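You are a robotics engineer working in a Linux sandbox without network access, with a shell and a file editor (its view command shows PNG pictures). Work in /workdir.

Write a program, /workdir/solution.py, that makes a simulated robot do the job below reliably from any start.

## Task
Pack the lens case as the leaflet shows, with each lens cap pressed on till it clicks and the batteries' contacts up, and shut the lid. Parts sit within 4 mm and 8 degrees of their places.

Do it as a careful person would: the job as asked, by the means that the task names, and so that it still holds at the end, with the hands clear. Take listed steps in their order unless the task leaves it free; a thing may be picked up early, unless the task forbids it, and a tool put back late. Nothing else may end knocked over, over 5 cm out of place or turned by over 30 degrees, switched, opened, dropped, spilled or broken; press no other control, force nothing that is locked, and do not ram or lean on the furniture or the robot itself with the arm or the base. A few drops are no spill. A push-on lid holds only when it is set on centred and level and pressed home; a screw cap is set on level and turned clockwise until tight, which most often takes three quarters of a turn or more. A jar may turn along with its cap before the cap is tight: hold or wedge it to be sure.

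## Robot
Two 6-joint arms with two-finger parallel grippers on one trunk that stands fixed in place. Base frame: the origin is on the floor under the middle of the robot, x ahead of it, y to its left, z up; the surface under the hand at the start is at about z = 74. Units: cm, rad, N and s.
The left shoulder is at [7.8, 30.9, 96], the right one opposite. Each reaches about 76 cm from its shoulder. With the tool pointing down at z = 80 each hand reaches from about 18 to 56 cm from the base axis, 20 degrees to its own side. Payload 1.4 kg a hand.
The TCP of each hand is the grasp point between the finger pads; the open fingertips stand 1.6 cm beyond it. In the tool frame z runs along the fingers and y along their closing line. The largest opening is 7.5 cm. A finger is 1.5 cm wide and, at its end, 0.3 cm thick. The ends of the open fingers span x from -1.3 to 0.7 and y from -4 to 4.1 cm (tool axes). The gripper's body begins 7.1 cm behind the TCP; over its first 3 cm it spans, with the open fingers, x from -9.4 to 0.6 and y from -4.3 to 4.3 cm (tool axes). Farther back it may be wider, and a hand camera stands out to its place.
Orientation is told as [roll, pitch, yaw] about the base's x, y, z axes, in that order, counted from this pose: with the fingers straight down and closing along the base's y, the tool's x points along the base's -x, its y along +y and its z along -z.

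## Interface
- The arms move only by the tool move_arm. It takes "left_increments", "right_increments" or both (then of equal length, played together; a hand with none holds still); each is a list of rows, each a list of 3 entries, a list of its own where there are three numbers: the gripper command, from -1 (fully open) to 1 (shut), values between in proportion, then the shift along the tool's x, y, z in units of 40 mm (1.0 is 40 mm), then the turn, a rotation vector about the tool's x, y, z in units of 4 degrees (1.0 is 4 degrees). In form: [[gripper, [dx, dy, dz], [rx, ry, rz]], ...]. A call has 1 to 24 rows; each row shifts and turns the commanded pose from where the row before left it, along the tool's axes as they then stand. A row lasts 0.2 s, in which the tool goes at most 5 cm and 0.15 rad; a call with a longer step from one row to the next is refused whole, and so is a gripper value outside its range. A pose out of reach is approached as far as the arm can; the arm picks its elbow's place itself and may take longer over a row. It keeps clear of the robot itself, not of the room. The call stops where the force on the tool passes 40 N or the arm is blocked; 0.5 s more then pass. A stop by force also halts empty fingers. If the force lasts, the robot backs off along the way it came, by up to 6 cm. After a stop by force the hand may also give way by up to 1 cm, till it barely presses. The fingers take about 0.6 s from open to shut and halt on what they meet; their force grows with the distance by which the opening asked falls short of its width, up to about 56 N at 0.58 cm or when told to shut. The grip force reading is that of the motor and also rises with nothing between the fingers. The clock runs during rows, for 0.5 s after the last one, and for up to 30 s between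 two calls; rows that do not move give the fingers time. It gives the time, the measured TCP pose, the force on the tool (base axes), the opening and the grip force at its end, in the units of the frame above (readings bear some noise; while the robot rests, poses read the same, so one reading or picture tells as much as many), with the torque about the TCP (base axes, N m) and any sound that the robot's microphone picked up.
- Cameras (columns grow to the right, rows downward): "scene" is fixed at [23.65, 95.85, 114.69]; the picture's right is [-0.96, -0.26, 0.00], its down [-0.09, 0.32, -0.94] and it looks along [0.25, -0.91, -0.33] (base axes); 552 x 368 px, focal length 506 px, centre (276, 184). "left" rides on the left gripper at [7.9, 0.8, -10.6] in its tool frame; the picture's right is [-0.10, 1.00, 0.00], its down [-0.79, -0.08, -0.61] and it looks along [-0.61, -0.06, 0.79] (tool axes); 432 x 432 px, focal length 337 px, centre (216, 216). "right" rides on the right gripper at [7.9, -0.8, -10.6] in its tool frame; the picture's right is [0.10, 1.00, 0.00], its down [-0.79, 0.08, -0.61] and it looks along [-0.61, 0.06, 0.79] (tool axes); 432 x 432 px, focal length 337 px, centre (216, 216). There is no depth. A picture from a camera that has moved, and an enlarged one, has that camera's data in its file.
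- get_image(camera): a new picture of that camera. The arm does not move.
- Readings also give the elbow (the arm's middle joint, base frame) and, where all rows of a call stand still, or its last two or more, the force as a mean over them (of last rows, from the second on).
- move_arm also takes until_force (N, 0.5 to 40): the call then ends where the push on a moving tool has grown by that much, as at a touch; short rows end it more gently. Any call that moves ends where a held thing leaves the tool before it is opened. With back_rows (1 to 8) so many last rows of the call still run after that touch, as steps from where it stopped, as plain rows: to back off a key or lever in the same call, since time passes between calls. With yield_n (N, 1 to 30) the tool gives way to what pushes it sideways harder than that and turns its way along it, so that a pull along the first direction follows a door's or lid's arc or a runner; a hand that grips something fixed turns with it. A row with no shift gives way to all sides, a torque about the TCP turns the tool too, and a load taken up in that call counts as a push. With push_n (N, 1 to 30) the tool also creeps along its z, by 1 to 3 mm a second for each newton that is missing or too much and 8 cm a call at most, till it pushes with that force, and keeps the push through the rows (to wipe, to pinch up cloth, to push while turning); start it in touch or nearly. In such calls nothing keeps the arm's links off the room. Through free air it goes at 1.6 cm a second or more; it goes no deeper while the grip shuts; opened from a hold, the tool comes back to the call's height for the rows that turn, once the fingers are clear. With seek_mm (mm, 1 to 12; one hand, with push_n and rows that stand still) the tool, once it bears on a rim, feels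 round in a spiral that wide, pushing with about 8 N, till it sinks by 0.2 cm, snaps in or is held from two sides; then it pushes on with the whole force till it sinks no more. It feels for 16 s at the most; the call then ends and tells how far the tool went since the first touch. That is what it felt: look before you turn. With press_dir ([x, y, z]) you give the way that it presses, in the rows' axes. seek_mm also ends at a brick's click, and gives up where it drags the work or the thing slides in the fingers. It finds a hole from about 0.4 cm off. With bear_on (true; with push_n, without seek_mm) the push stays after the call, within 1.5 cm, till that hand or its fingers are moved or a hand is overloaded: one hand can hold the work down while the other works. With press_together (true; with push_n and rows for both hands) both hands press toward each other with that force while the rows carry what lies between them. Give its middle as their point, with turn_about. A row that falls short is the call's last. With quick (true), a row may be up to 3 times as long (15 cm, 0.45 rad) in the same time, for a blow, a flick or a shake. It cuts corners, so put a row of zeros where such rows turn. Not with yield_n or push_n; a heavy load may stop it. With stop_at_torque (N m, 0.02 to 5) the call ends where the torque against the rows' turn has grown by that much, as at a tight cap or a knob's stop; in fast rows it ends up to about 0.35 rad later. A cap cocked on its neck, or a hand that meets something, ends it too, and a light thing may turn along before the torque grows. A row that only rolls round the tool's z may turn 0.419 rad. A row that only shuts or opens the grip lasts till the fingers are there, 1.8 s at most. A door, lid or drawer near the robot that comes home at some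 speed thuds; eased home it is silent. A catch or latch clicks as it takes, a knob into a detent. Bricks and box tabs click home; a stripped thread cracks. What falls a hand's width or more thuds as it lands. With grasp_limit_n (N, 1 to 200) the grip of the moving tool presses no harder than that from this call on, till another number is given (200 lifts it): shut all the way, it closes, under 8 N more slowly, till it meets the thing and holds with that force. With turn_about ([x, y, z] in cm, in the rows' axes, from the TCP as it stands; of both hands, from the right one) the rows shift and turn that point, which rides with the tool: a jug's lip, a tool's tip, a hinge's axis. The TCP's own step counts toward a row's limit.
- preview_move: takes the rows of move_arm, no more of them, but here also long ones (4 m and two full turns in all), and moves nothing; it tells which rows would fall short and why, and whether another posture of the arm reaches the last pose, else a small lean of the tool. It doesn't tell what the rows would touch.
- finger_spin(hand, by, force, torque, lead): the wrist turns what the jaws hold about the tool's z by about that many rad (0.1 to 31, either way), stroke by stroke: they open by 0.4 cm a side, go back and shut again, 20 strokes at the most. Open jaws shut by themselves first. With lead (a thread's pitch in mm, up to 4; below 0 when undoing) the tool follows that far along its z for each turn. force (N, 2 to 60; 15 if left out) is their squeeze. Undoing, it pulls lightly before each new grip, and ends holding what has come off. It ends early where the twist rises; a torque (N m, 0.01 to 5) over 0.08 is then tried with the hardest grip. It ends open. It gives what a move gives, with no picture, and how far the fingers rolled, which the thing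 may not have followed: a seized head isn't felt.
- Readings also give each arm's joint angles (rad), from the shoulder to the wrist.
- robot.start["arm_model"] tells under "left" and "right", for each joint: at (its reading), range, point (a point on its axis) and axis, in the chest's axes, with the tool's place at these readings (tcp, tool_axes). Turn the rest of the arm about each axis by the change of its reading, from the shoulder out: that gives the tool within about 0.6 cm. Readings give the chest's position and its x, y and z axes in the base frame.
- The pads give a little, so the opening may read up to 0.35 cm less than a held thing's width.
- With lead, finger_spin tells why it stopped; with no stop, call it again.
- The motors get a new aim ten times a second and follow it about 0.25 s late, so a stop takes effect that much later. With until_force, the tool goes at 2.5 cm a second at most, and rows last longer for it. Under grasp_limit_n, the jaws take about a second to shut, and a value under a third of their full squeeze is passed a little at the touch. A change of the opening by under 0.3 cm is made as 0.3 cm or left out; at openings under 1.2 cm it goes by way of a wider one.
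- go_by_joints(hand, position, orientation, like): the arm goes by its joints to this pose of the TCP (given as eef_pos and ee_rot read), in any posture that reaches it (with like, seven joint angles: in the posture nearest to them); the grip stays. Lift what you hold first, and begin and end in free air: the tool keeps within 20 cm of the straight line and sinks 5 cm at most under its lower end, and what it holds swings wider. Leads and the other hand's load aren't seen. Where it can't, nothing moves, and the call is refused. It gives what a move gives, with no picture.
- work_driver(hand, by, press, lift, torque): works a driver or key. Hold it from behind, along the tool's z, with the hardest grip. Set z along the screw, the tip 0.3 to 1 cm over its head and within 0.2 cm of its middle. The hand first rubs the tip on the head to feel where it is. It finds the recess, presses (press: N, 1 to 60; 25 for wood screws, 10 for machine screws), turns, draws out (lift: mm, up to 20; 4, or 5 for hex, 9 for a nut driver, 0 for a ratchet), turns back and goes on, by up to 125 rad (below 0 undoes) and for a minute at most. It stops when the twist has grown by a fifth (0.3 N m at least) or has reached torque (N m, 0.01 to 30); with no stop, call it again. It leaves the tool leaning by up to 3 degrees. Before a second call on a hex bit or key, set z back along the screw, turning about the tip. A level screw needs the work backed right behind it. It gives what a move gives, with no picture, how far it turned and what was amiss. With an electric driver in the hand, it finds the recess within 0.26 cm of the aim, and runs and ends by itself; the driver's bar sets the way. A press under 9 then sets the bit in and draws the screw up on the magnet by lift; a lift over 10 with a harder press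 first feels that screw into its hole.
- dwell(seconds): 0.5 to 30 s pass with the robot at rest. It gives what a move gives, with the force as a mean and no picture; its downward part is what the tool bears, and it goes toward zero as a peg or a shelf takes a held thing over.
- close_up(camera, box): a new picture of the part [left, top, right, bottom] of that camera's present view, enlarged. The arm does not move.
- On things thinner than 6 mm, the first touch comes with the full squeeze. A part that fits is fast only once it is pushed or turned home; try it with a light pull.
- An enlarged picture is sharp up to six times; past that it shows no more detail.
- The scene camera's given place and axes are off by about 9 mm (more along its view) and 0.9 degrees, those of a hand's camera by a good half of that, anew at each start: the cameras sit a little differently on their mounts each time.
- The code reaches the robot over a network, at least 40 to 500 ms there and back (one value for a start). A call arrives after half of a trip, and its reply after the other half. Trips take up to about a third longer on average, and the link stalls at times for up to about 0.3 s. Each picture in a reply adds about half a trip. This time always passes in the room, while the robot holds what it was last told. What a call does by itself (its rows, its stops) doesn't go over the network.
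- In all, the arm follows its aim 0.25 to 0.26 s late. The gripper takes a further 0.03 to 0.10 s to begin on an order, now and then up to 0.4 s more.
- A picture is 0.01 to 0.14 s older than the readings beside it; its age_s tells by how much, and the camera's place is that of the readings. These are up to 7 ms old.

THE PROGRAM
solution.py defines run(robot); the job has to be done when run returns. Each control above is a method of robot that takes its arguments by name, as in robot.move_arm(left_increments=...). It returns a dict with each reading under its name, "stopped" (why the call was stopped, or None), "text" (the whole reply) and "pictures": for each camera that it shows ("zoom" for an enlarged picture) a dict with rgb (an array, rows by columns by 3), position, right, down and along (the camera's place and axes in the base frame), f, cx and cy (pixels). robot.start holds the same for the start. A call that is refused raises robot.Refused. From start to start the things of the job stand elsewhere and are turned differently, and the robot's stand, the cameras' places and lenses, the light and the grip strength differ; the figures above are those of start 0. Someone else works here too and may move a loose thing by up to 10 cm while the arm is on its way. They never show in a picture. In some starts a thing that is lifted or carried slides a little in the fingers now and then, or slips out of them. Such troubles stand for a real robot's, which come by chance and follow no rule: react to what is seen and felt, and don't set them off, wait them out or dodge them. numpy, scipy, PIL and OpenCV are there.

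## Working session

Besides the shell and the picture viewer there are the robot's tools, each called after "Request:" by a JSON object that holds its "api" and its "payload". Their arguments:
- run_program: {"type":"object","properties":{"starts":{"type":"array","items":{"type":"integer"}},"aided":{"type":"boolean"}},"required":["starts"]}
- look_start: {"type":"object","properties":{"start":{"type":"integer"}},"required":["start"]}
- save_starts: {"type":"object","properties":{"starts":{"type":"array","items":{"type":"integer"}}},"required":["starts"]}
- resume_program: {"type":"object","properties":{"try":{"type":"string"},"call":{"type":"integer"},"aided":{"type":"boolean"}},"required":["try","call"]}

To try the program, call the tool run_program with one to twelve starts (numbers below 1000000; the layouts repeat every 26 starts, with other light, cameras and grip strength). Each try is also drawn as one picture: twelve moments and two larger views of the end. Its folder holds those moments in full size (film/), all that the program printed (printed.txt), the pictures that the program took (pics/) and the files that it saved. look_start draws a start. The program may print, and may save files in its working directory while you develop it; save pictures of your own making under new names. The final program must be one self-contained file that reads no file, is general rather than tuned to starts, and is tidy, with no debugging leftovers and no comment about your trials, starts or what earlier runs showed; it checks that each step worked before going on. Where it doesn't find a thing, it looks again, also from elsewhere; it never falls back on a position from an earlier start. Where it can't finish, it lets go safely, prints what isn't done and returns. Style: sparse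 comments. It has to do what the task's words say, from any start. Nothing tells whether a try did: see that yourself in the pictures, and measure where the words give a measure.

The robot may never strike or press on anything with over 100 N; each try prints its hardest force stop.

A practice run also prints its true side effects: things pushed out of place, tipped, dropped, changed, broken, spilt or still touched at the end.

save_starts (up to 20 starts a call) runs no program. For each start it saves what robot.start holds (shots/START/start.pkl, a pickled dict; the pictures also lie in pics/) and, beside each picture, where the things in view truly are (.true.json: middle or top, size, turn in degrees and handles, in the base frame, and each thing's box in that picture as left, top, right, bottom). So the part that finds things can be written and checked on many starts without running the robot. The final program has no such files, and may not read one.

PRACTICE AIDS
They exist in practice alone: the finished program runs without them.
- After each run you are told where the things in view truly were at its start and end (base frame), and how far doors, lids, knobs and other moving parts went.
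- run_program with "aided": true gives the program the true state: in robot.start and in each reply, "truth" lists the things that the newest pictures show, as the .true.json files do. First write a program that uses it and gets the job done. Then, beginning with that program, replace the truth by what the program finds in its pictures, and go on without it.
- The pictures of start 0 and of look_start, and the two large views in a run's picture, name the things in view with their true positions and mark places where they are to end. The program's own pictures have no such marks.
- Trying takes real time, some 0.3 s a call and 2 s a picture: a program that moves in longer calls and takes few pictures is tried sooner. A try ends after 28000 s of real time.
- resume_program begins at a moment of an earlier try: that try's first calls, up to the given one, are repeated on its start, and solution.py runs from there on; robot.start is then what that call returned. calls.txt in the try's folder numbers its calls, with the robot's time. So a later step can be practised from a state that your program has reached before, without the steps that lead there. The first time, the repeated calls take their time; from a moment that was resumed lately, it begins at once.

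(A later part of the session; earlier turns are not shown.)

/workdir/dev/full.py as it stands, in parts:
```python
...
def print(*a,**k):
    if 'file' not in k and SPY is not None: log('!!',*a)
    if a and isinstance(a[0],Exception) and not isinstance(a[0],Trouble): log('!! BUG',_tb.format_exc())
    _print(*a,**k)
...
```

```bash
cd /workdir; grep -n '' runs/051_start58/log.txt | sed -n '1,90p' | cut -c1-220
```

```text
1:[72 148s]   refit green lens m0.66 s0.85 moved [ 0.21  0.22 -0.02]
2:[75 153s]   refit red lens m0.73 s0.90 moved [0.1  0.04 0.05]
3:[80 162s]   refit red cap m0.92 s0.98 moved [0.13 0.08 0.32]
4:[80 162s]   search True [] leaflet True
5:[80 162s]   table [ 25.2  -43.09  73.39  50.79] cal [ 0.19  0.88 -0.9  -2.47  0.79  0.44 -1.    0.44 -0.16  0.26 -0.15  0.   -0.12  0.54  0.56 -0.06 -0.2  -0.6  -0.66  1.04 -0.18  1.19 -3.04  2.69  0.99 -0.46 -0.21 -0.
6:  0.12 -0.14 -0.44]
7:[80 162s] MOVE drag right [10.3 -4. ] [0.71 0.71] 3 from [45.17  3.47] -89 to [46.96  5.71] -87
8:[85 182s] !! the fingers do not go into the pocket
9:[85 182s] RECOVER
10:[88 187s] MOVE drag right [ 3.5 -4. ] [0.71 0.71] 3 from [45.17  3.47] -89 to [47.37  5.5 ] -91
11:[94 201s] !! the fingers do not go into the pocket
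12:[94 201s] RECOVER
13:[97 207s] MOVE drag left [-10.72   4.2 ] [0.92 0.38] 3 from [45.17  3.47] -89 to [46.96  5.04] -95
14:[102 224s] STOP stopped in row 9 (left hand): the force on the tool passed its limit at 40 N (the readings are from after the stop); the commanded
15:[103 225s] !! the left hand met something
16:[103 225s] RECOVER
17:[106 229s] MOVE drag right [11.18  4.2 ] [0.71 0.71] 3 from [45.17  3.47] -89 to [46.22  5.12] -84
18:[112 249s] !! the right hand met something
19:[112 249s] RECOVER
20:[115 253s] MOVE drag left [-3.42  4.2 ] [0.71 0.71] 3 from [45.17  3.47] -89 to [47.24  5.65] -90
21:[120 271s] STOP stopped in row 5 (left hand): the force on the tool passed its limit at 40 N (the readings are from after the stop); the commanded
22:[121 272s] !! the left hand met something
23:[121 272s] RECOVER
24:[124 276s] MOVE drag right [3.88 4.2 ] [0.71 0.71] 3 from [45.17  3.47] -89 to [47.03  5.29] -85
25:[131 296s] !! the fingers do not go into the pocket
26:[131 296s] RECOVER
27:[134 302s] MOVE drag right [10.3 -4. ] [0.71 0.71] 3 from [45.17  3.47] -89 to [46.96  5.71] -87
28:[151 335s]   case [43.04 10.63] -87 (array([41.7 , 10.77]), -87)
29:[151 335s] MOVE drag left [ 3.5 -4. ] [-0.71 -0.71] 3 from [43.04 10.63] -87 to [40.85  8.58] -86
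30:[166 368s]   case [40.72  8.3 ] -86 (array([39.4 ,  8.31]), -85)
31:[166 368s] MOVE yellow lens left tilt 0 0 lean 0 0 cost 1.1 from [33.4  48.24] err 1.27 SEAT
32:[169 374s]   refit yellow lens m0.66 s0.78 moved [ 0.95 -0.03  0.01]
33:[175 383s]   hold s0.55 n35 w4.39 shift [ 0.  0. -0.] turn [0. 0. 0.]
34:[179 390s]   hold s0.73 n45 w4.39 shift [0.   0.01 0.02] turn [ 0.02 -1.17  0.  ]
35:[179 390s]   sight missed False elbow 0.97 est [ 0.17 -0.11  6.93] TRUE [ 0.08 -0.09  6.9 ] yaw 0 tilt [1]
36:[182 393s]   hold s0.69 n43 w4.39 shift [-0.03  0.    0.11] turn [-0.19 -1.12 -0.  ]
37:[182 393s]   sight missed False elbow 1.01 est [ 0.18 -0.07  4.08] TRUE [ 0.18 -0.1   4.2 ] yaw 0 tilt [0]
38:[186 401s]   IN True h -0.22 [-1.4  1.6  1.8] TRUE [ 0.08 -0.09  0.  ] yaw 0 tilt [1]
39:[190 405s]   seat True TRUE [0.09 0.01 0.  ] yaw 0 tilt [0]
40:[190 405s] MOVE green lens left tilt 8 8 lean 0 0 cost 1.1 from [48.56 47.97] err 1.14 SEAT
41:[194 414s]   refit green lens m0.62 s0.77 moved [ 0.82 -0.37  0.09]
42:[204 428s]   hold s0.85 n60 w3.98 shift [ 0.06  0.   -0.13] turn [-0.46 -0.2   0.06]
43:[207 434s]   hold s0.92 n66 w3.98 shift [-0.02 -0.01  0.12] turn [ 0.11  1.04 -0.02]
44:[207 434s]   sight missed False elbow 0.66 est [-0.02  0.11  7.05] TRUE [-0.08  0.09  7.4 ] yaw 0 tilt [0]
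45:[212 439s]   hold s0.83 n59 w3.98 shift [ 0.05  0.01 -0.12] turn [-0.29  0.97  0.04]
46:[212 439s]   sight missed False elbow 0.84 est [ 0.09 -0.17  4.22] TRUE [ 0.09 -0.23  4.3 ] yaw 0 tilt [2]
47:[217 448s]   IN True h -0.12 [-0.2  0.4  2.5] TRUE [ 0.01 -0.02  0.  ] yaw 0 tilt [1]
48:[221 452s]   seat True TRUE [ 0.01 -0.02  0.  ] yaw 0 tilt [0]
49:[221 452s] MOVE red lens left tilt 0 0 lean 0 0 cost 1.3 from [31.1  33.36] err 0.99 SEAT
50:[224 460s]   refit red lens m0.65 s0.88 moved [ 0.84 -0.13 -0.09]
51:[230 468s]   hold s0.98 n61 w4.81 shift [-0.04  0.    0.04] turn [0.37 0.03 0.  ]
52:[233 473s]   hold s0.91 n59 w4.81 shift [-0.03  0.   -0.04] turn [ 0.29  2.18 -0.01]
53:[233 473s]   sight missed False elbow 1.25 est [-0.19 -0.43  6.88] TRUE [ 0.03 -0.35  6.8 ] yaw 0 tilt [1]
54:[237 476s]   hold s0.91 n59 w4.81 shift [-0.03  0.   -0.04] turn [ 0.18  2.27 -0.01]
55:[237 476s]   sight missed False elbow 1.33 est [ 0.08 -0.07  3.94] TRUE [0.16 0.04 3.8 ] yaw 0 tilt [2]
56:[241 484s]   IN True h 0.11 [ 2.4 -1.4  2.5] TRUE [-0.04  0.06  0.  ] yaw 0 tilt [3]
57:[245 489s]   seat True TRUE [0.06 0.05 0.  ] yaw 0 tilt [0]
58:[245 489s] MOVE white lens left tilt 40 40 lean 0 0 cost 3.4 from [66.97 41.77] err 1.13 SEAT
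59:[249 500s]   refit white lens m0.81 s0.89 moved [ 0.99 -0.21  0.24]
60:[249 500s] !! the white lens has moved
61:[249 500s] RECOVER
62:[252 504s] MOVE white lens left tilt 40 40 lean 0 0 cost 3.5 from [67.96 41.56] err 0.8 SEAT
63:[255 507s]   refit white lens m0.71 s0.89 moved [-0.   -0.15  0.2 ]
64:[270 526s]   hold s0.92 n72 w3.59 shift [ 0.01 -0.   -0.19] turn [ 0.18 -0.02 -0.15]
65:[274 538s]   hold s0.91 n71 w3.59 shift [ 0.03  0.   -0.23] turn [-0.14  0.19  0.12]
66:[274 538s]   sight missed False elbow 1.38 est [0.21 0.27 7.16] TRUE [-0.15  0.06  7.2 ] yaw 0 tilt [0]
67:[278 542s]   hold s0.83 n65 w3.59 shift [ 0.03  0.01 -0.26] turn [-0.25 -1.06  0.2 ]
68:[278 542s]   sight missed False elbow 1.47 est [-0.17 -0.07  3.65] TRUE [-0.4  -0.42  3.9 ] yaw 0 tilt [1]
69:[281 549s]   IN True h -0.30 [-4.5  4.7  0.8] TRUE [ 0.04 -0.06  0.  ] yaw 0 tilt [0]
70:[285 553s]   seat True TRUE [ 0.04 -0.06  0.  ] yaw 0 tilt [0]
71:[285 553s] MOVE white cap right tilt 0 0 lean 0 0 cost 1.5 from [ 36.21 -32.13] err 0.26 SEAT
72:[289 563s]   refit white cap m0.98 s1.00 moved [ 0.55 -0.33 -0.1 ]
73:[294 571s]   hold s1.00 n41 w4.16 shift [0.01 0.   0.09] turn [ 0.08 -0.3   0.  ]
74:[297 578s]   hold s1.00 n42 w4.16 shift [ 0.06 -0.01  0.02] turn [ 0.29  0.56 -0.  ]
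75:[297 578s]   sight missed False elbow 0.56 est [-0.05  0.04  3.79] TRUE [0.05 0.04 3.8 ] yaw 0 tilt [0]
76:[301 581s]   hold s1.00 n41 w4.16 shift [-0.01 -0.    0.13] turn [ 0.01 -0.51  0.  ]
77:[301 581s]   sight missed False elbow 0.64 est [-0.22 -0.13  2.01] TRUE [-0.07 -0.15  2.1 ] yaw 0 tilt [0]
78:[306 591s] TEXT heard: snap
79:[306 591s]   IN True h -0.35 [ 2.5  2.5 12.5] TRUE [ 0.14 -0.07  0.  ] yaw 0 tilt [1]
80:[309 596s] MOVE green cap right tilt 16 16 lean 0 0 cost 2.6 from [ 32.26 -21.17] err 0.32 SEAT
81:[312 602s]   refit green cap m0.56 s0.78 moved [ 0.77 -0.15 -0.08]
82:[317 610s]   hold s1.00 n48 w4.58 shift [0.07 0.   0.05] turn [ 0.1   0.34 -0.03]
83:[321 621s]   hold s1.00 n47 w4.58 shift [ 0.07 -0.    0.06] turn [ 0.05  0.33 -0.02]
84:[321 621s]   sight missed False elbow 0.65 est [-0.02 -0.2   3.37] TRUE [-0.1  -0.11  3.3 ] yaw 0 tilt [0]
85:[324 623s]   hold s1.00 n47 w4.58 shift [ 0.07 -0.01  0.06] turn [ 0.13  0.37 -0.04]
86:[324 623s]   sight missed False elbow 0.60 est [-0.06 -0.07  2.32] TRUE [-0.09 -0.01  2.2 ] yaw 0 tilt [1]
87:[328 632s] TEXT heard: snap
88:[328 632s]   IN True h -0.10 [ 1.6  0.  11.6] TRUE [ 0.01 -0.02 -0.1 ] yaw 0 tilt [1]
89:[331 638s] MOVE yellow cap right tilt 24 24 lean 0 0 cost 3.2 from [ 60.71 -13.84] err 0.49 SEAT
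90:[335 648s]   refit yellow cap m0.97 s0.98 moved [ 0.55 -0.2   0.25]
```

View /workdir/runs/051_start58/film.png

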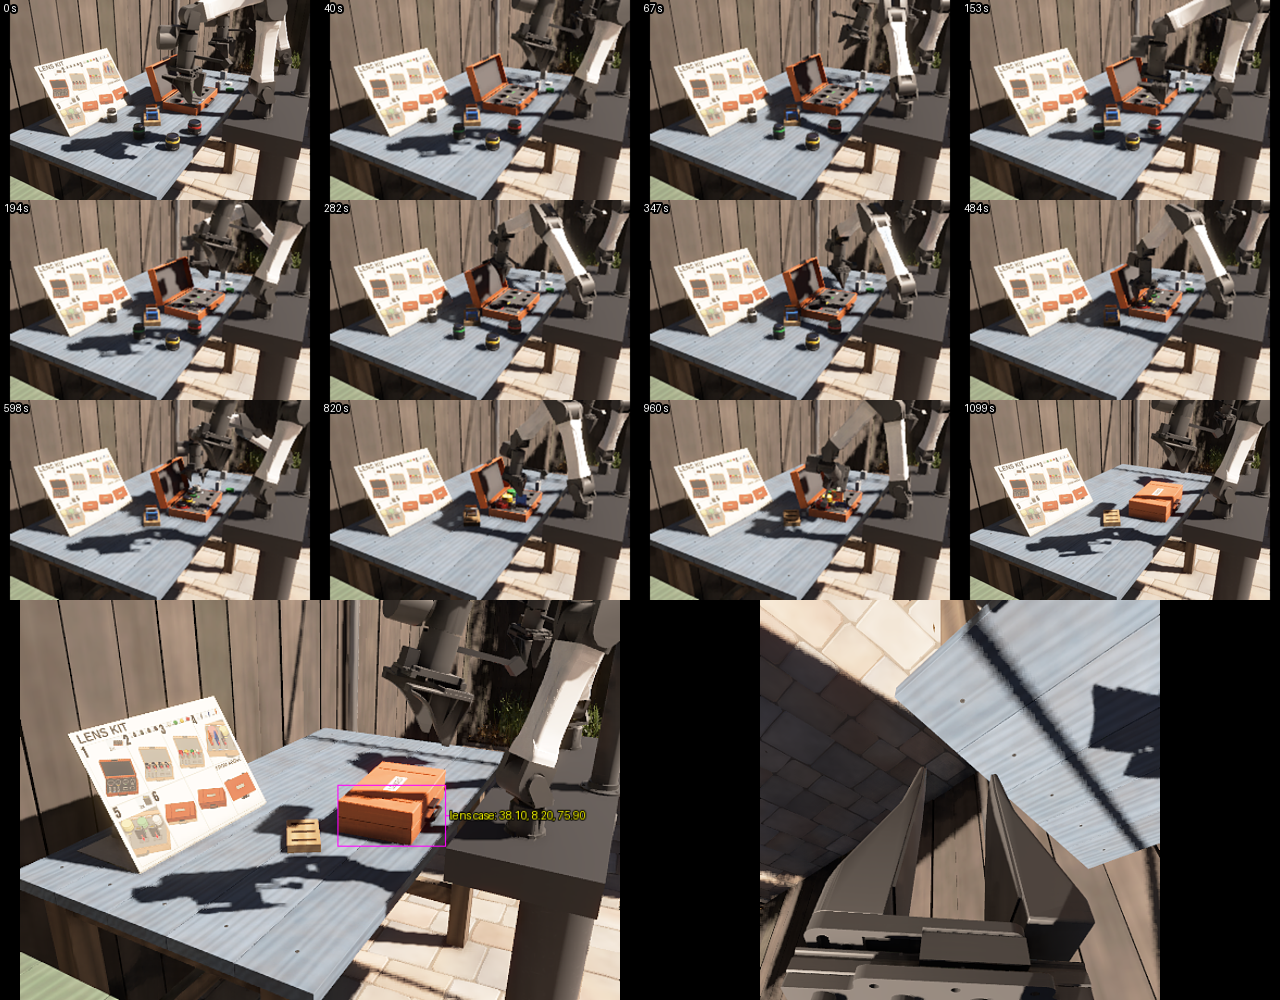

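```bash
cd /workdir; python - <<'E'
import json
last=None
for l in open('runs/051_start58/truth.jsonl'):
    d=json.loads(l)
    if last is None: print(type(d), (d.keys() if isinstance(d,dict) else len(d)), str(d)[:400])
    last=d
    break
E
cat dev/dbg.py | head -80; cat dev/sh.py
```

```text
<class 'list'> 3 [0, 0, [{'name': 'lens case', 'centre': [43.2, 3.2, 75.9], 'yaw': -89.0, 'tilt': 0, 'foot_top_z': [74.0, 77.8]}, {'name': 'red-ringed lens', 'centre': [30.5, 33.0, 76.4], 'yaw': -98.0, 'tilt': 0, 'foot_top_z': [74.0, 78.8]}, {'name': 'yellow-ringed lens', 'centre': [32.9, 47.9, 76.6], 'yaw': 131.0, 'tilt': 0, 'foot_top_z': [74.0, 79.2]}, {'name': 'green-ringed lens', 'centre': [47.8, 47.4, 76.7], 
# ---- development appendix ----
import json as _json, time as _time, pickle as _pickle, traceback as _tb, os as _os
np.set_printoptions(precision=2,suppress=True,linewidth=200)
class Spy:
    def __init__(s,r): s.r=r;s.start=r.start;s.Refused=r.Refused;s.n=0;s.t=0;s.truth={};s.last=r.start;s.note(r.start)
    def note(s,x):
        s.now=x.get('truth') or getattr(s,'now',[])
        new={}
        if x.get('truth'): print(_json.dumps([s.n,s.t,[{k:t[k] for k in('name','centre','yaw','tilt','foot_top_z','now') if k in t} for t in x['truth']]]),file=open('truth.jsonl','a'))
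        for t in x.get('truth') or []: new.setdefault(t['name'],[]).append(t)
        for n,l in new.items():
            s.truth[n]=l+[o for o in s.truth.get(n,[]) if n=='camera battery' and len(l)<2 and norm(np.subtract(o['centre'],l[0]['centre']))>3][:1]
    def __getattr__(s,name):
        def f(**k):
            x=getattr(s.r,name)(**k);s.n+=1;s.t=x.get('t',s.t);s.note(x)
            if 't' in x: s.last=x
            if name!='get_image' and name!='close_up' and JOB is not None:
                for a in JOB.arms:
                    if a.name+'_increments' in k:
                        c=copy.copy(a);c.read(x);rows=k[a.name+'_increments']
                        print(s.n,round(s.t,1),a.name,len(rows),'at',c.tool[:3,3],'off',fk(a.side,c.q)[:3,3]-a.aim[:3,3],'F',c.force,'w',c.width,{q:v for q,v in k.items() if 'incr' not in q},file=open('trace.txt','a'))
                        odd=[l for l in x['text'].splitlines() if not l.startswith(('t:','left_','right_','chest','left joints allow','right joints allow'))]
                        print('      q',c.q,'lead',a.lead,' | '.join(odd)[:600],file=open('trace.txt','a'))
            for l in x['text'].splitlines():
                if any(w in l.lower() for w in('sound','heard','click','thud','left the','slip')): log('TEXT',l[:200])
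            if x.get('stopped'): log('STOP',x['stopped'][:130])
            if x.get('pictures'): s.pic=list(x['pictures'].values())[0]
            return x
        return f
SPY=None;JOB=None
def log(*a): print(f'[{SPY.n} {SPY.t:.0f}s]',*a,file=open('log.txt','a'))
def tname(t): return {'lens':f'{t.colour}-ringed lens','cap':f'{t.colour} lens cap','battery':'camera battery','rack':'filter rack','filter':f'{t.colour} filter'}[t.kind]
def true_case():
    c=SPY.truth['lens case'][0];return flat(*c['centre'][:2],c['yaw']*DEG,FOAM)@shift(y=1.3)
def true_poses(t): return [flat(*x['centre'][:2],x['yaw']*DEG,x['foot_top_z'][0]) for x in SPY.truth.get(tname(t),[])]
def true_err(t):
    if t.pose is None: return 'none'
    if not true_poses(t) or 'lens case' not in SPY.truth: return '?'
    G=JOB.world.case@inv(true_case());return round(float(min(norm((G@P)[:2,3]-t.pose[:2,3]) for P in true_poses(t))),2)
_vi=View.__init__
def _v(s,p,a): _vi(s,p,a);s.rgb=np.asarray(p['rgb']);s.n=SPY.n
View.__init__=_v
def snap(v,items,tag):
    im=np.ascontiguousarray((255*(v.rgb/255.)**.7).astype(np.uint8));im[np.isnan(v.log[...,0])&(np.indices(im.shape[:2]).sum(0)%12==0)]=0
    for m,T,idx in items:
        for pts,col in((m.place[m.facing(inv(T)[:3,3])],(255,0,255)),(m.place[idx] if len(idx) else m.place[:0],(0,255,255))):
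            uv=v.pixels(apply(T,pts))
            for p in uv[np.isfinite(uv[:,0])]:
                if abs(p).max()<3000: cv2.circle(im,(int((p[0]-.5)*16),int((p[1]-.5)*16)),14,col,-1,16,4)
    cv2.putText(im,f'{v.n} {tag}',(4,424),0,0.5,(255,255,0),1,16);_os.makedirs('dbg',exist_ok=True);cv2.imwrite(f'dbg/{v.n:04d}_{tag.split()[0]}.jpg',im[...,::-1])
_fi=Fit.__init__
def _f(s,view,model,*a,**k): _fi(s,view,model,*a,**k);s.model=model;view.last=s
Fit.__init__=_f
def traced(cls,name,after):
    old=getattr(cls,name)
    def new(s,*a,**k):
        r=old(s,*a,**k);after(s,r,*a,**k);return r
    setattr(cls,name,new)
def _refit(s,r,view,thing,pose,within):
    f=getattr(view,'last',None);tag=f'refit {thing.name} '+(f'm{r.merit:.2f} s{r.support:.2f} moved {r.world[:3,3]-pose[:3,3]}' if r else 'NONE')
    snap(view,[(f.model,f.pose,f.index)] if f else [],tag);log(' ',tag);dump(view,'refit',part=thing.name,pose=pose,within=within)
traced(World,'refit',_refit)
def save_state(j,fn=None):
    w=j.world;_pickle.dump(dict(x=w.calibration.x,P=w.calibration.P,leaflet=w.leaflet,lid=w.lid,table=w.table,things=[(t.pose,t.seat) for t in w.parts+[w.rack]],extra=[(t.slot,t.tumbled,t.last_pose) for t in w.parts+[w.rack]],truth=SPY.truth,n=SPY.n,
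        lens={a.name:a.lens for a in j.arms},grip=[a.grip for a in j.arms],more={k:getattr(j,k,None) for k in('hopeful','peeked')}),open(fn or f'state{SPY.n}.pkl','wb'))
def load_state(cls,robot,fn):
    global SPY,JOB
    S=_pickle.load(open(fn,'rb'));SPY=Spy(robot);SPY.start=dict(robot.start,pictures={h:robot.get_image(camera=h)['pictures'][h] for h in('left','right')});SPY.n=S['n'];SPY.truth=S['truth'];JOB=j=cls(SPY);w=j.world
    w.calibration.x,w.calibration.P,w.leaflet,w.lid,w.case_known=S['x'],S['P'],S['leaflet'],S['lid'],True
    w.table=S.get('table',np.array([[25.,-40],[70,40]]))
    for t,(p,k) in zip(w.parts+[w.rack],S['things']):
        t.pose=p;t.seat=None if k is None or k is False else min(t.seats(),key=lambda a:norm((w.case@a-p)[:2,3])) if k is True else k
    for t,e in zip(w.parts+[w.rack],S.get('extra',[])): t.slot,t.tumbled,t.last_pose=e
    for a,g in zip(j.arms,S['grip']): a.grip=g
    j.__dict__.update(S.get('more',{}))
    return j
def dump(v,tag,**k):
    _os.makedirs('views',exist_ok=True);w=JOB.world
    _pickle.dump(dict(png=cv2.imencode('.jpg',v.rgb,[cv2.IMWRITE_JPEG_QUALITY,97,cv2.IMWRITE_JPEG_SAMPLING_FACTOR,0x111111])[1],f=v.f,centre=v.centre,q=v.q,width=v.width,side=v.arm.side,x=w.calibration.x.copy(),truth=SPY.now,known=SPY.truth,things=[(t.pose,t.seat) for t in w.parts+[w.rack]],extra=[(t.slot,t.tumbled,t.last_pose) for t in w.parts+[w.rack]],leaflet=w.leaflet,lid=w.lid,**k),open(f'views/{v.n:04d}_{tag}.pkl','wb'))
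_ch=Hands.check_hold
import sys,glob,cv2,numpy as np
d=sys.argv[1];a,b=int(sys.argv[2]),int(sys.argv[3]);pat=sys.argv[4] if len(sys.argv)>4 else ''
F=[f for f in sorted(glob.glob(f'/workdir/runs/{d}/dbg/*{pat}*.jpg')) if a<=int(f.split('/')[-1][:4])<=b][:12]
I=[cv2.imread(f) for f in F];c=min(4,len(I));I+=[I[0]*0]*(-len(I)%c)
cv2.imwrite('/workdir/view/a.png',np.vstack([np.hstack(I[i:i+c]) for i in range(0,len(I),c)]))
```

```bash
cd /workdir; cat src/d_world.py
```

```text
# What is known of the table and of the arms' own errors.

class Calibration:
    """Kalman filter over the case's x, y and yaw and, for each arm, the errors of its joints, base and camera."""

    SIGMA = [0.01, 0.008, 0.008, 0.035, 0.025, 0.04] + [0.9, 0.35, 0.2, 0.003, 0.007, 1e-4] + [0.35, 0.35, 0.65] + [0.004] * 3
    BASE_TILT = -1 * DEG

    def __init__(self):
        self.x = np.zeros(39)
        self.forget()

    def forget(self):
        self.P = doubt(2, 2, 0.1, *self.SIGMA * 2)

    def errors(self, side, x=None):
        return (self.x if x is None else x)[12 - 9 * side:30 - 9 * side].reshape(3, 6)

    def base(self, side, x=None):
        foot = shift(6, 30 * side, 96)
        return foot @ from_twist(self.errors(side, x)[1]) @ turn(1, self.BASE_TILT) @ inv(foot)

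    def tool(self, side, q, x=None):
        return self.base(side, x) @ fk(side, q + self.errors(side, x)[0])

    def joints(self, side, T):
        """The joint readings at which the tool truly is at T."""
        return ik(side, inv(self.base(side)) @ T) - self.errors(side)[0]

    def mount(self, side, x=None):
        return camera_mount(side) @ from_twist(self.errors(side, x)[2])

    def case(self, x=None):
        return flat(*(self.x if x is None else x)[:3], FOAM)

    def put_case(self, pose, sigma):
        self.x[:3] = pose[0, 3], pose[1, 3], yaw_of(pose)
        self.P[:3, :] = self.P[:, :3] = 0
        self.P[:3, :3] = doubt(sigma, sigma, sigma / 15)

    def expect(self, side, relative):
        """A relative pose as the filter expects it, its derivative by the state, and its covariance."""
        T, H = relative(self.x), np.zeros((6, len(self.x)))
        for k in np.r_[:3, 12 - 9 * side:30 - 9 * side]:
            H[:, k] = to_twist(inv(T) @ relative(self.x + 1e-4 * np.eye(len(self.x))[k])) / 1e-4
        joints = H[:, 12 - 9 * side:18 - 9 * side]
        return T, H, H @ self.P @ H.T + 0.0022 ** 2 * joints @ joints.T + doubt(0.03, 0.03, 0.05, 0.002, 0.002, 0.002)

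    def learn(self, expected, fit):
        T, H, S = expected
        change, gain = to_twist(inv(T) @ fit.pose), self.P @ H.T @ np.linalg.inv(S)
        if change @ np.linalg.solve(S, change) > 60:
            return False
        self.x += gain @ change
        self.P -= gain @ (S - fit.doubt) @ gain.T
        return True


def peaks(poses, scores, apart, count, least):
    chosen = []
    while len(chosen) < count and len(scores) and scores.max() > least:
        chosen.append(poses[scores.argmax()])
        far = norm(poses[:, :2, 3] - chosen[-1][:2, 3]) > apart
        poses, scores = poses[far], scores[far]
    return chosen


def best_near(view, model, pose, half, step, yaws, gap):
    x, y, yaw = grid(span(half, step), span(half, step), yaws)
    poses = pose @ flat(x, y, yaw, 0)
    scores = match(view, model, poses, gap)
    return poses[scores.argmax()], scores.max()


class World:
    def __init__(self):
        self.calibration = Calibration()
        self.parts = make_parts()
        self.rack = Thing('rack', '', (13, 7.2, 2), rack_edges(0.4), rack_edges(1.6), 0.8, np.pi)
        self.leaflet, self.table, self.case_known, self.case_lost, self.lid = None, None, False, False, LID_OPEN
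        self.empty = []

    @property
    def case(self):
        return self.calibration.case()

    def solids(self, skip=(), case=None, lid=None):
        case = self.case if case is None else case
        solids = [t.solid(None if t.seat is None else case @ t.seat) for t in self.parts + [self.rack]
                  if t.pose is not None and t not in skip]
        if self.case_known:
            solids += case_solids(case, self.lid if lid is None else lid)
        if self.leaflet is not None:
            solids += [Solid(self.leaflet @ SHEET, (-21, 21), (-15, 15), (-1, 0.1), owner='leaflet'),
                       Solid(self.leaflet, (-21, 21), (11, 19.5), (0, 20), owner='leaflet')]
        return [s for s in solids if s.owner not in skip]

    def leaflet_outline(self):
        if self.leaflet is None:
            return np.zeros((0, 4))
        x, y = grid(span(21, 1.5), (-0.5, 8))
        return np.c_[apply(self.leaflet, np.c_[x, y, 0 * x])[:, :2], 0 * x + 0.5, 3.5 + 2 * y]

    def in_sight(self, eye, points, skip=(), margin=0.1, solids=None):
        clear = np.ones(points.shape[:-1], bool)
        for solid in self.solids(skip) if solids is None else solids:
            clear &= ~solid.blocks(eye, points, margin)
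        return clear

    def unhidden(self, view, model, pose, skip):
        clear = self.in_sight(view.pose[:3, 3], apply(pose, model.place), skip)
        return Edges(model.rows[clear]) if clear.sum() > 8 else None

    def visible(self, view, thing, pose):
        """The thing's edges that nothing hides; the rack's go together with those of the filters in it."""
        model = self.unhidden(view, thing.model, pose, (thing,))
        for part in self.racked() if model and thing is self.rack else ():
            own = part.pose is not None and self.unhidden(view, part.model, part.pose, (part,))
            model = Edges(model.rows, own.moved(part.slot)) if own else model
        return model

    def see_fingers(self, view):
        """Finds how the camera sits on its mount, from the outline of the open fingers."""
        side = view.arm.side
        expected = self.calibration.expect(side, lambda x: inv(self.calibration.mount(side, x)))
        poses = shift(*grid(span(1.6, 0.08), span(1.6, 0.08), span(2.4, 0.24))) @ expected[0]
        start = poses[match(view, FINGER_EDGES, view.pose @ poses, 0.1).argmax()]
        fit = Fit(view, FINGER_EDGES, start, (0.3, 0.2, 0.1, 0.08), expected[2], expected[0])
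        return fit.support > 0.7 and self.calibration.learn(expected, fit)

    def see_case(self, view):
        """Fits the case near where it is expected. Gives its pose as this picture has it, or None."""
        cal, side = self.calibration, view.arm.side
        if self.shown(view) < 18:
            return None
        expected = cal.expect(side, lambda x: inv(cal.tool(side, view.q, x) @ cal.mount(side, x)) @ cal.case(x))
        T, _, S = expected
        model = self.unhidden(view, CASE_EDGES, self.case, ('case',))
        unsure = np.sqrt(max(S[0, 0], S[1, 1]))
        start, _ = best_near(view, model, self.case, min(3 * unsure + 0.5, 5), 0.25,
                             span(min(3 * np.sqrt(S[5, 5]), 0.2), 0.025), 0.22)
        fit = Fit(view, model, inv(view.pose) @ start, (0.5, 0.3, 0.15, 0.08)[int(unsure < 0.4):], S, T)
        labels = (model.step[fit.index].sum(1) > 0).sum()
        clear = fit.support > 0.55 and labels >= (30 if unsure > 0.5 else 12) or fit.support > 0.8 and unsure < 0.5
        return fit.world if clear and fit.count >= 16 and cal.learn(expected, fit) else None

    def search_case(self, views):
        """Looks for the coloured labels anywhere, and tries the case at every turn about each."""
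        guesses = []
        for view in views:
            spots = self.spots(view, FOAM, 0.45, 0, ())
            for colour, at in (('green', (LENSES['green'][2], 0.7)), ('blue', (FILTERS['blue'], -7.34))):
                blob = Edges(marking(circle(0, 0, 0, 0.6, 8), ON_TABLE[colour]))
                for spot in peaks(spots, match(view, blob, spots, 0.55), 2.5, 4, 0.3):
                    x, y, yaw = grid(span(0.7, 0.7), [0], span(np.pi, 3 * DEG))
                    poses = spot @ turn(2, yaw) @ shift(x - at[0], y - at[1])
                    pose = poses[match(view, CASE_EDGES, poses, 0.35).argmax()]
                    guesses.append((view, *best_near(view, CASE_EDGES, pose, 0.6, 0.3, span(3 * DEG, 1.5 * DEG), 0.3)))
        for view, pose, score in sorted(guesses, key=lambda g: -g[2])[:6]:
            self.calibration.put_case(pose, 2.0)
            self.case_known = True
            if score > 0.25 and self.see_case(view) is not None:
                return True
        self.case_known = False
        return False

    def calibrate(self, views, fingers):
        """The second round starts afresh from the first one's result, so that an early misfit doesn't stay."""
        for again in (False, True):
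            if again:
                self.calibration.forget()
                for view in fingers:
                    self.see_fingers(view)
            for view in sorted(views, key=self.shown, reverse=True):
                self.see_case(view)

    def shown(self, view):
        clear = self.in_sight(view.pose[:3, 3], apply(self.case, CASE_EDGES.place), ('case',))
        return (clear & np.isfinite(view.colours(self.case, CASE_EDGES.place)[:, 0])).sum()

    def spots(self, view, z, step, height, solids, around=None, within=0.0):
        """Places on the table whose point at this height the picture shows."""
        x, y = grid(np.arange(21, 82, step), np.arange(-62, 62, step))
        points = np.c_[x, y, 0 * x + z + height]
        if around is not None:
            points = points[norm(points[:, :2] - around[:2]) < within]
        eye = view.pose[:3, 3]
        uv = view.pixels(apply(inv(view.pose), points))
        keep = np.all((uv > 0) & (uv < view.size - 1), 1) & (norm(points - eye) < 62)
        points, uv = points[keep], uv[keep].astype(int)
        points = points[np.isfinite(view.log[uv[:, 1], uv[:, 0], 0])]
        for solid in solids:
            points = points[~solid.blocks(eye, points) & (solid.distance(points - [0, 0, height - 0.5]) > 0.8)]
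        return shift(points[:, 0], points[:, 1], z)

    def search_leaflet(self, views):
        model, views = leaflet_edges(), [view.without(case_solids(self.case)) for view in views]
        x, y, yaw = grid(np.arange(48, 82, 1.2), np.arange(-55, 56, 1.6), np.radians(np.arange(-126, -53, 6)))
        poses = flat(x, y, yaw)
        for gap, half, step in ((1.2, 1.6, 0.4), (0.6, 0.6, 0.2), (0.4, 0, 1)):
            total, middles = np.zeros(len(poses)), (poses @ [5, 3.4, 6.6, 1])[:, :3]
            for view in views:
                near = np.flatnonzero(np.all(np.abs(view.pixels(apply(inv(view.pose), middles)) - view.centre) < 230, 1))
                total[near] += np.maximum(match(view, model, poses[near], gap) - 0.3, 0)
            best = poses[total.argmax()]
            x, y, yaw = grid(span(half, step), span(half, step), span(3 * half * DEG, 3 * step * DEG))
            poses = best @ flat(x, y, yaw, 0)
        self.leaflet = best if total.max() > 0.7 else None

    def measure_table(self, views):
        """Bounds within which there surely is table: its front edge as seen, else as far as things stand on it."""
        corners = np.vstack([s.corners() for s in self.solids(('lid', 'leaflet'))])[:, :2]
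        self.table = np.array([corners.min(0), corners.max(0)])
        y, xs = span(50, 2), np.arange(14, self.table[0, 0] + 1.5, 0.4)
        edge = Edges(marking((np.c_[0 * y, y, 0 * y], EY, -EX), (-1, -0.2, 0.6)))
        scores = sum(match(view, edge, flat(xs, 0), 0.5) for view in views)
        if scores.max() > 2.5:
            self.table[0, 0] = xs[scores.argmax()]

    def fit_standing(self, view, thing, pose, hue=0.3):
        """Fits a thing that stands upright at about this pose; None if the picture doesn't show it there."""
        model = self.visible(view, thing, pose)
        if model is None:
            return None
        fit = Fit(view, model, inv(view.pose) @ pose, (0.3, 0.15, 0.08),
                  doubt(0.5, 0.5, 0.15, 0.008, 0.008, 0.1 if thing.period else 0.001))
        fit.seen *= len(model.rows) / len(thing.model.rows)
        if fit.seen < 0.3 or fit.count < 10 or not thing.painted(view, model, fit, hue):
            return None
        fit.thing, fit.view = thing, view
        # A narrow gap tells a thing's sharp edges from the soft ones of a patch of light.
        sharp = match(view, model, fit.world[None], max(0.04, 1.5 * norm(fit.pose[:3, 3]) / view.f))[0]
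        fit.merit = max(sharp, 0) * fit.support * min(fit.seen + 0.2, 1)
        return fit

    def refit(self, view, thing, pose, within):
        model = self.visible(view, thing, pose)
        if model is None:
            return None
        for step in (within / 7, within / 30):
            pose, _ = best_near(view, model, pose, 7 * step, step, span(step * bool(thing.period), step / 4), max(step, 0.1))
        fit = self.fit_standing(view, thing, pose, 0.55)
        if fit and thing.close is not thing.model:
            # Against sunlit table a pale part's outline steps the other way.
            fit.merit = max(fit.merit, fit.support * match(view, thing.close, fit.world[None], 0.05)[0] - 0.15)
        return fit

    def sightings(self, view, things, around=None, within=0.0):
        """Every place where this picture seems to show one of these things."""
        found, spots = [], {}
        big = [s for s in self.solids() if isinstance(s.owner, str)]
        for thing in {t.name: t for t in things}.values():
            step = 1.1 * thing.gap
            if thing.kind not in spots:
                spots[thing.kind] = self.spots(view, TABLE, step, 0.8 * thing.size[2], big, around, within)
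            poses = thing.plausible(view, spots[thing.kind])
            many = 1 if thing.colour in ('red', 'green') else 3
            for pose in peaks(poses, match(view, thing.rough, poses, thing.gap), 2.5, many, 0.3):
                pose, score = best_near(view, thing.model, pose, step, step / 3, span(0.12 * bool(thing.period), 0.04), 0.17)
                found.append(self.fit_standing(view, thing, pose) if score > 0.25 else None)
        return [fit for fit in found if fit and fit.merit > 0.15]

    def assign(self, fits, things):
        """Gives the things, the surest first, the places on which their sightings agree; yields each with its votes."""
        fits = list(fits)
        while True:
            solids, names = self.solids(), [t.name for t in things if t.pose is None]
            fits = [f for f in fits if f.thing.name in names and not self.proved_empty(f.world[:3, 3])
                    and all(s.distance(f.world[:3, 3] + EZ * 0.7) > 0.3 * f.thing.size[1] for s in solids)]
            groups = [[g for g in fits if g.thing.name == f.thing.name and norm(g.world[:2, 3] - f.world[:2, 3]) < 1.2]
                      for f in fits]
            votes = [sum(g.merit ** 3 for g in group) for group in groups]
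            if not fits or max(votes) < 0.1:
                return
            group = groups[int(np.argmax(votes))]
            best = max(group, key=lambda f: f.merit / norm(f.pose[:3, 3]))
            thing = next(t for t in things if t.name == best.thing.name and t.pose is None)
            thing.pose = level(best.world, TABLE)
            yield thing, max(votes)
            fits = [f for f in fits if f not in group]
            if thing is self.rack and thing.pose is not None:
                self.fill_rack([f.view for f in group])

    def proved_empty(self, point):
        return sum(norm(point[:2] - place) < 1.5 for place in self.empty) >= 2

    def floor(self, points):
        return np.where(case_solids(self.case)[0].distance(points * [1, 1, 0] + (FOAM - 1) * EZ) < 0, FOAM - 0.15, TABLE)

    def without_others(self, view, part):
        """The picture without the other parts, except for a cap's own lens, on which it may lie."""
        return view.without([s for s in self.solids(self.mates(part)) if s.owner in self.parts])

    def mates(self, part):
        return [part] + [p for p in self.parts if part.kind == 'cap' and p.colour == part.colour and p.seat is not None]

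    def tumbled_scores(self, view, part, middles, attitudes):
        """For each place of the part's middle and each attitude, how well the picture shows it so."""
        model = part.any_side(12)
        chunks = [shift(*chunk.T)[:, None] @ attitudes for chunk in np.array_split(middles, len(middles) // 40 + 1)]
        return np.vstack([match(view, model, poses.reshape(-1, 4, 4), 0.4).reshape(poses.shape[:2]) for poses in chunks])

    def tumbled_poses(self, view, part, middle, within):
        """The likely poses of a part whose middle shows near this point, with their scores."""
        across = apply(view.pose, np.c_[tuple(grid(span(within, 0.35), span(within, 0.35), [0]))]) - view.pose[:3, 3]
        scores = self.tumbled_scores(view, part, middle + across, part.attitudes())
        poses, chosen = shift(*(middle + across)[scores.argmax(0)].T) @ part.attitudes(), []
        # Poses in which the part could lie still on a level surface come first.
        for pose in poses[np.argsort(-scores.max(0) - 0.2 * is_square(poses))]:
            if len(chosen) < 36 and not any(is_square(pose) == is_square(other) and lean_of(inv(pose) @ other) < 0.4
                                            and (not part.period or abs(pose[:3, 0] @ other[:3, 0]) > 0.9) for other in chosen):
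                chosen.append(pose)
        return climb(view, part.any_side(24), np.array(chosen), part.middle,
                     [(0.3, 0.12), (0.2, 0.08), (0.15, 0.06), (0.1, 0.04), (0.08, 0.03), (0.06, 0.02)])

    def grounded(self, view, part, poses):
        """The poses moved along the line of sight till the part touches the surface under it."""
        middles = (poses @ part.middle)[..., :3, 3]
        rays = middles - view.pose[:3, 3]
        return shift(*(rays.T * (self.floor(middles) - part.lowest(poses)) / rays.T[2])) @ poses

    def tumbled_sightings(self, view, part, within):
        """Poses near its last place in which this picture seems to show the part, the likeliest first."""
        standing = self.sightings(view, [part], part.last_pose[:3, 3], within) if part.kind != 'filter' else []
        found = [(0.5 + fit.merit, fit.world) for fit in standing]
        view, solids = self.without_others(view, part), [s for s in self.solids() if isinstance(s.owner, str)]
        spots = np.vstack([self.spots(view, floor, 0.55, part.size.min() / 3 + 0.8, solids[floor > TABLE:],
                                      part.last_pose[:3, 3], within) for floor in (TABLE, FOAM - 0.15)])[:, :3, 3]
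        spots, attitudes = spots[spots[:, 2] == self.floor(spots)], part.attitudes()
        attitudes = (shift(z=-part.lowest(attitudes)) @ attitudes)[is_square(attitudes) | (not part.period)]
        if len(spots):
            rough = self.tumbled_scores(view, part, spots, attitudes)
            for middle in peaks(shift(*spots.T) @ attitudes[rough.argmax(1)] @ part.middle, rough.max(1), 3, 6, 0.3):
                poses, scores = self.tumbled_poses(view, part, middle[:3, 3], 0.35)
                found.append((scores.max(), self.grounded(view, part, poses[scores.argmax()])))
        return [pose for score, pose in sorted(found, key=lambda f: -f[0]) if score > 0.5]

    def make_out(self, views, part):
        """Finds how the part lies from close pictures taken from different sides; says if they agree on it."""
        if part.kind == 'battery' and lean_of(part.pose) < 0.1:
            fits = [self.refit(view, part, part.pose, 1.2) for view in views]
            if all(fit and fit.merit > 0.4 for fit in fits):
                self.lay(part, fits[-1].world)
                return True
        views = [self.without_others(view, part) for view in views]
        poses, scores = self.tumbled_poses(views[0], part, (part.pose @ part.middle)[:3, 3], 2.1)
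        best = np.argsort(-scores)[:18]
        poses = np.vstack([poses, self.grounded(views[0], part, poses[best])])
        found, scores = [poses], [np.r_[scores, scores[best]]]
        for view in views[1:]:
            poses, score = climb(view, part.any_side(24), poses, part.middle,
                                 [(0.7, 0), (0.4, 0), (0.25, 0.01), (0.12, 0.01), (0.08, 0.01), (0.06, 0.01)])
            found, scores = found + [poses], scores + [score]
        merit = (np.mean(scores, 0) + np.min(scores, 0)) / 2
        best = np.argmax(merit + 0.05 * is_square(poses))
        pose, marked = poses[best], True
        if part.kind == 'battery':
            ends = part.middle @ turn(0, np.array([0, np.pi])) @ inv(part.middle)
            marks = sum(match(view, battery_marks(), seen[best] @ ends, 0.07) for view, seen in zip(views, found))
            pose, marked = pose @ ends[marks.argmax()], marks.max() > 0.12
        if merit[best] < 0.48 or not (marked and part.shows_paint(views[-1], pose)):
            return False
        lower = self.grounded(views[-1], part, pose)
        self.lay(part, lower if is_square(pose) and abs((lower - pose)[2, 3]) < 1.1 else pose)
        return True

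    def lay(self, part, pose):
        """Takes a part to be at this pose, and to rest on the surface under it if it nearly does."""
        if part.period:
            pose = min(pose @ twins(part), key=lean_of)
        elif abs(pose[2, 2]) < 0.99:
            pose = pose @ turn(2, np.arctan2(pose[2, 1], pose[2, 0]))
        upright = lean_of(pose) < 0.12
        racked = upright and part.kind == 'filter' and self.rack.pose is not None and self.rack.solid().distance(pose[:3, 3]) < 0
        floor = TABLE + RACK_FLOOR if racked else self.floor((pose @ part.middle)[:3, 3])
        rests = (is_square(pose) or upright) and abs(part.lowest(pose) - floor) < 0.9
        part.tumbled = not (rests and upright and floor < FOAM - 1)
        part.pose = shift(z=rests * (floor - part.lowest(pose))) @ pose if part.tumbled else level(pose, floor)
        part.slot = inv(self.rack.pose) @ part.pose if racked and not part.tumbled else None

    def refit_tumbled(self, view, part, within):
        view, model = self.without_others(view, part), part.any_side(48)
        model = self.unhidden(view, model, part.pose, (part, *self.parts)) or model
        poses, scores = climb(view, model, part.pose[None].repeat(6, 0), part.middle,
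                              [(within / 2, 0.04), (0.3, 0.04), (0.15, 0.03), (0.1, 0.02)])
        pose, square = poses[scores.argmax()], is_square(part.pose)
        # The distance is taken more from what was known than from the size in the picture.
        ray = (pose @ part.middle)[:3, 3] - view.pose[:3, 3]
        pose = shift(*ray / ray[2] * (part.pose @ part.middle - pose @ part.middle)[2, 3]) @ pose
        fit = Fit(view, model, inv(view.pose) @ pose, (0.25, 0.15, 0.08),
                  outer_doubt(pose, 0.4, 0.4, *((0.15, 0.002, 0.002) if square else (0.3, 0.04, 0.04)), 0.06))
        return fit if fit.support > 0.55 and fit.count > 20 else None

    def seated(self, view, part, seat):
        """Whether the picture shows the part in this seat rather than raised out of it or not at all."""
        pose, model = self.case @ seat, part.close
        x, y, z = grid(span(0.48, 0.08), span(0.48, 0.08), np.arange(-0.3, DEPTH + 0.3, 0.1))
        scores = match(view, self.unhidden(view, model, pose, (part,)) or model, pose @ shift(x, y, z), 0.08)
        return scores[z < 0.65].max() > max(0.5, scores.max() - 0.08)

    def fill_rack(self, views):
        """Tells the filters in the rack's three slots apart by how warm their colour is.
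        A rack that is found anew is taken to have turned as little as its shape allows."""
        pose, before = self.rack.pose, self.rack.last_pose
        if before is not None:
            return self.move(self.rack, pose @ turn(2, np.pi * (pose[:3, 0] @ before[:3, 0] < 0)))
        top, slots = np.c_[tuple(grid([0], span(2, 0.5), [4.95]))], shift(RACK_SLOTS, 0, RACK_FLOOR)
        logs = [np.vstack([view.colours(pose @ slot, top) for view in views]) for slot in slots]
        warmth = [np.nan_to_num(log[:, 0] - log[:, 2]).sum() / (np.isfinite(log[:, 0]).sum() + 1) for log in logs]
        for colour, slot in zip(('blue', 'grey', 'orange'), slots[np.argsort(warmth)]):
            self.part('filter', colour).slot = slot
        self.move(self.rack, pose)

    def racked(self):
        return [p for p in self.parts if p.slot is not None]

    def move(self, thing, pose):
        """Notes a thing's new pose, or with None that it has gone."""
        for part in self.racked() if thing is self.rack else ():
            part.pose = None if pose is None else pose @ part.slot
        thing.last_pose, thing.pose = thing.pose if pose is None else thing.last_pose, pose

    def missing(self):
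        return [t for t in self.loose() + [self.rack] if t.pose is None and t.slot is None]

    def loose(self, kind=None):
        return [p for p in self.parts if p.seat is None and kind in (None, p.kind)]

    def free_seats(self, part):
        return [seat for seat in part.seats() if not any(np.array_equal(seat, p.seat) for p in self.parts)]

    def part(self, kind, colour):
        return next(p for p in self.parts if (p.kind, p.colour) == (kind, colour))
```

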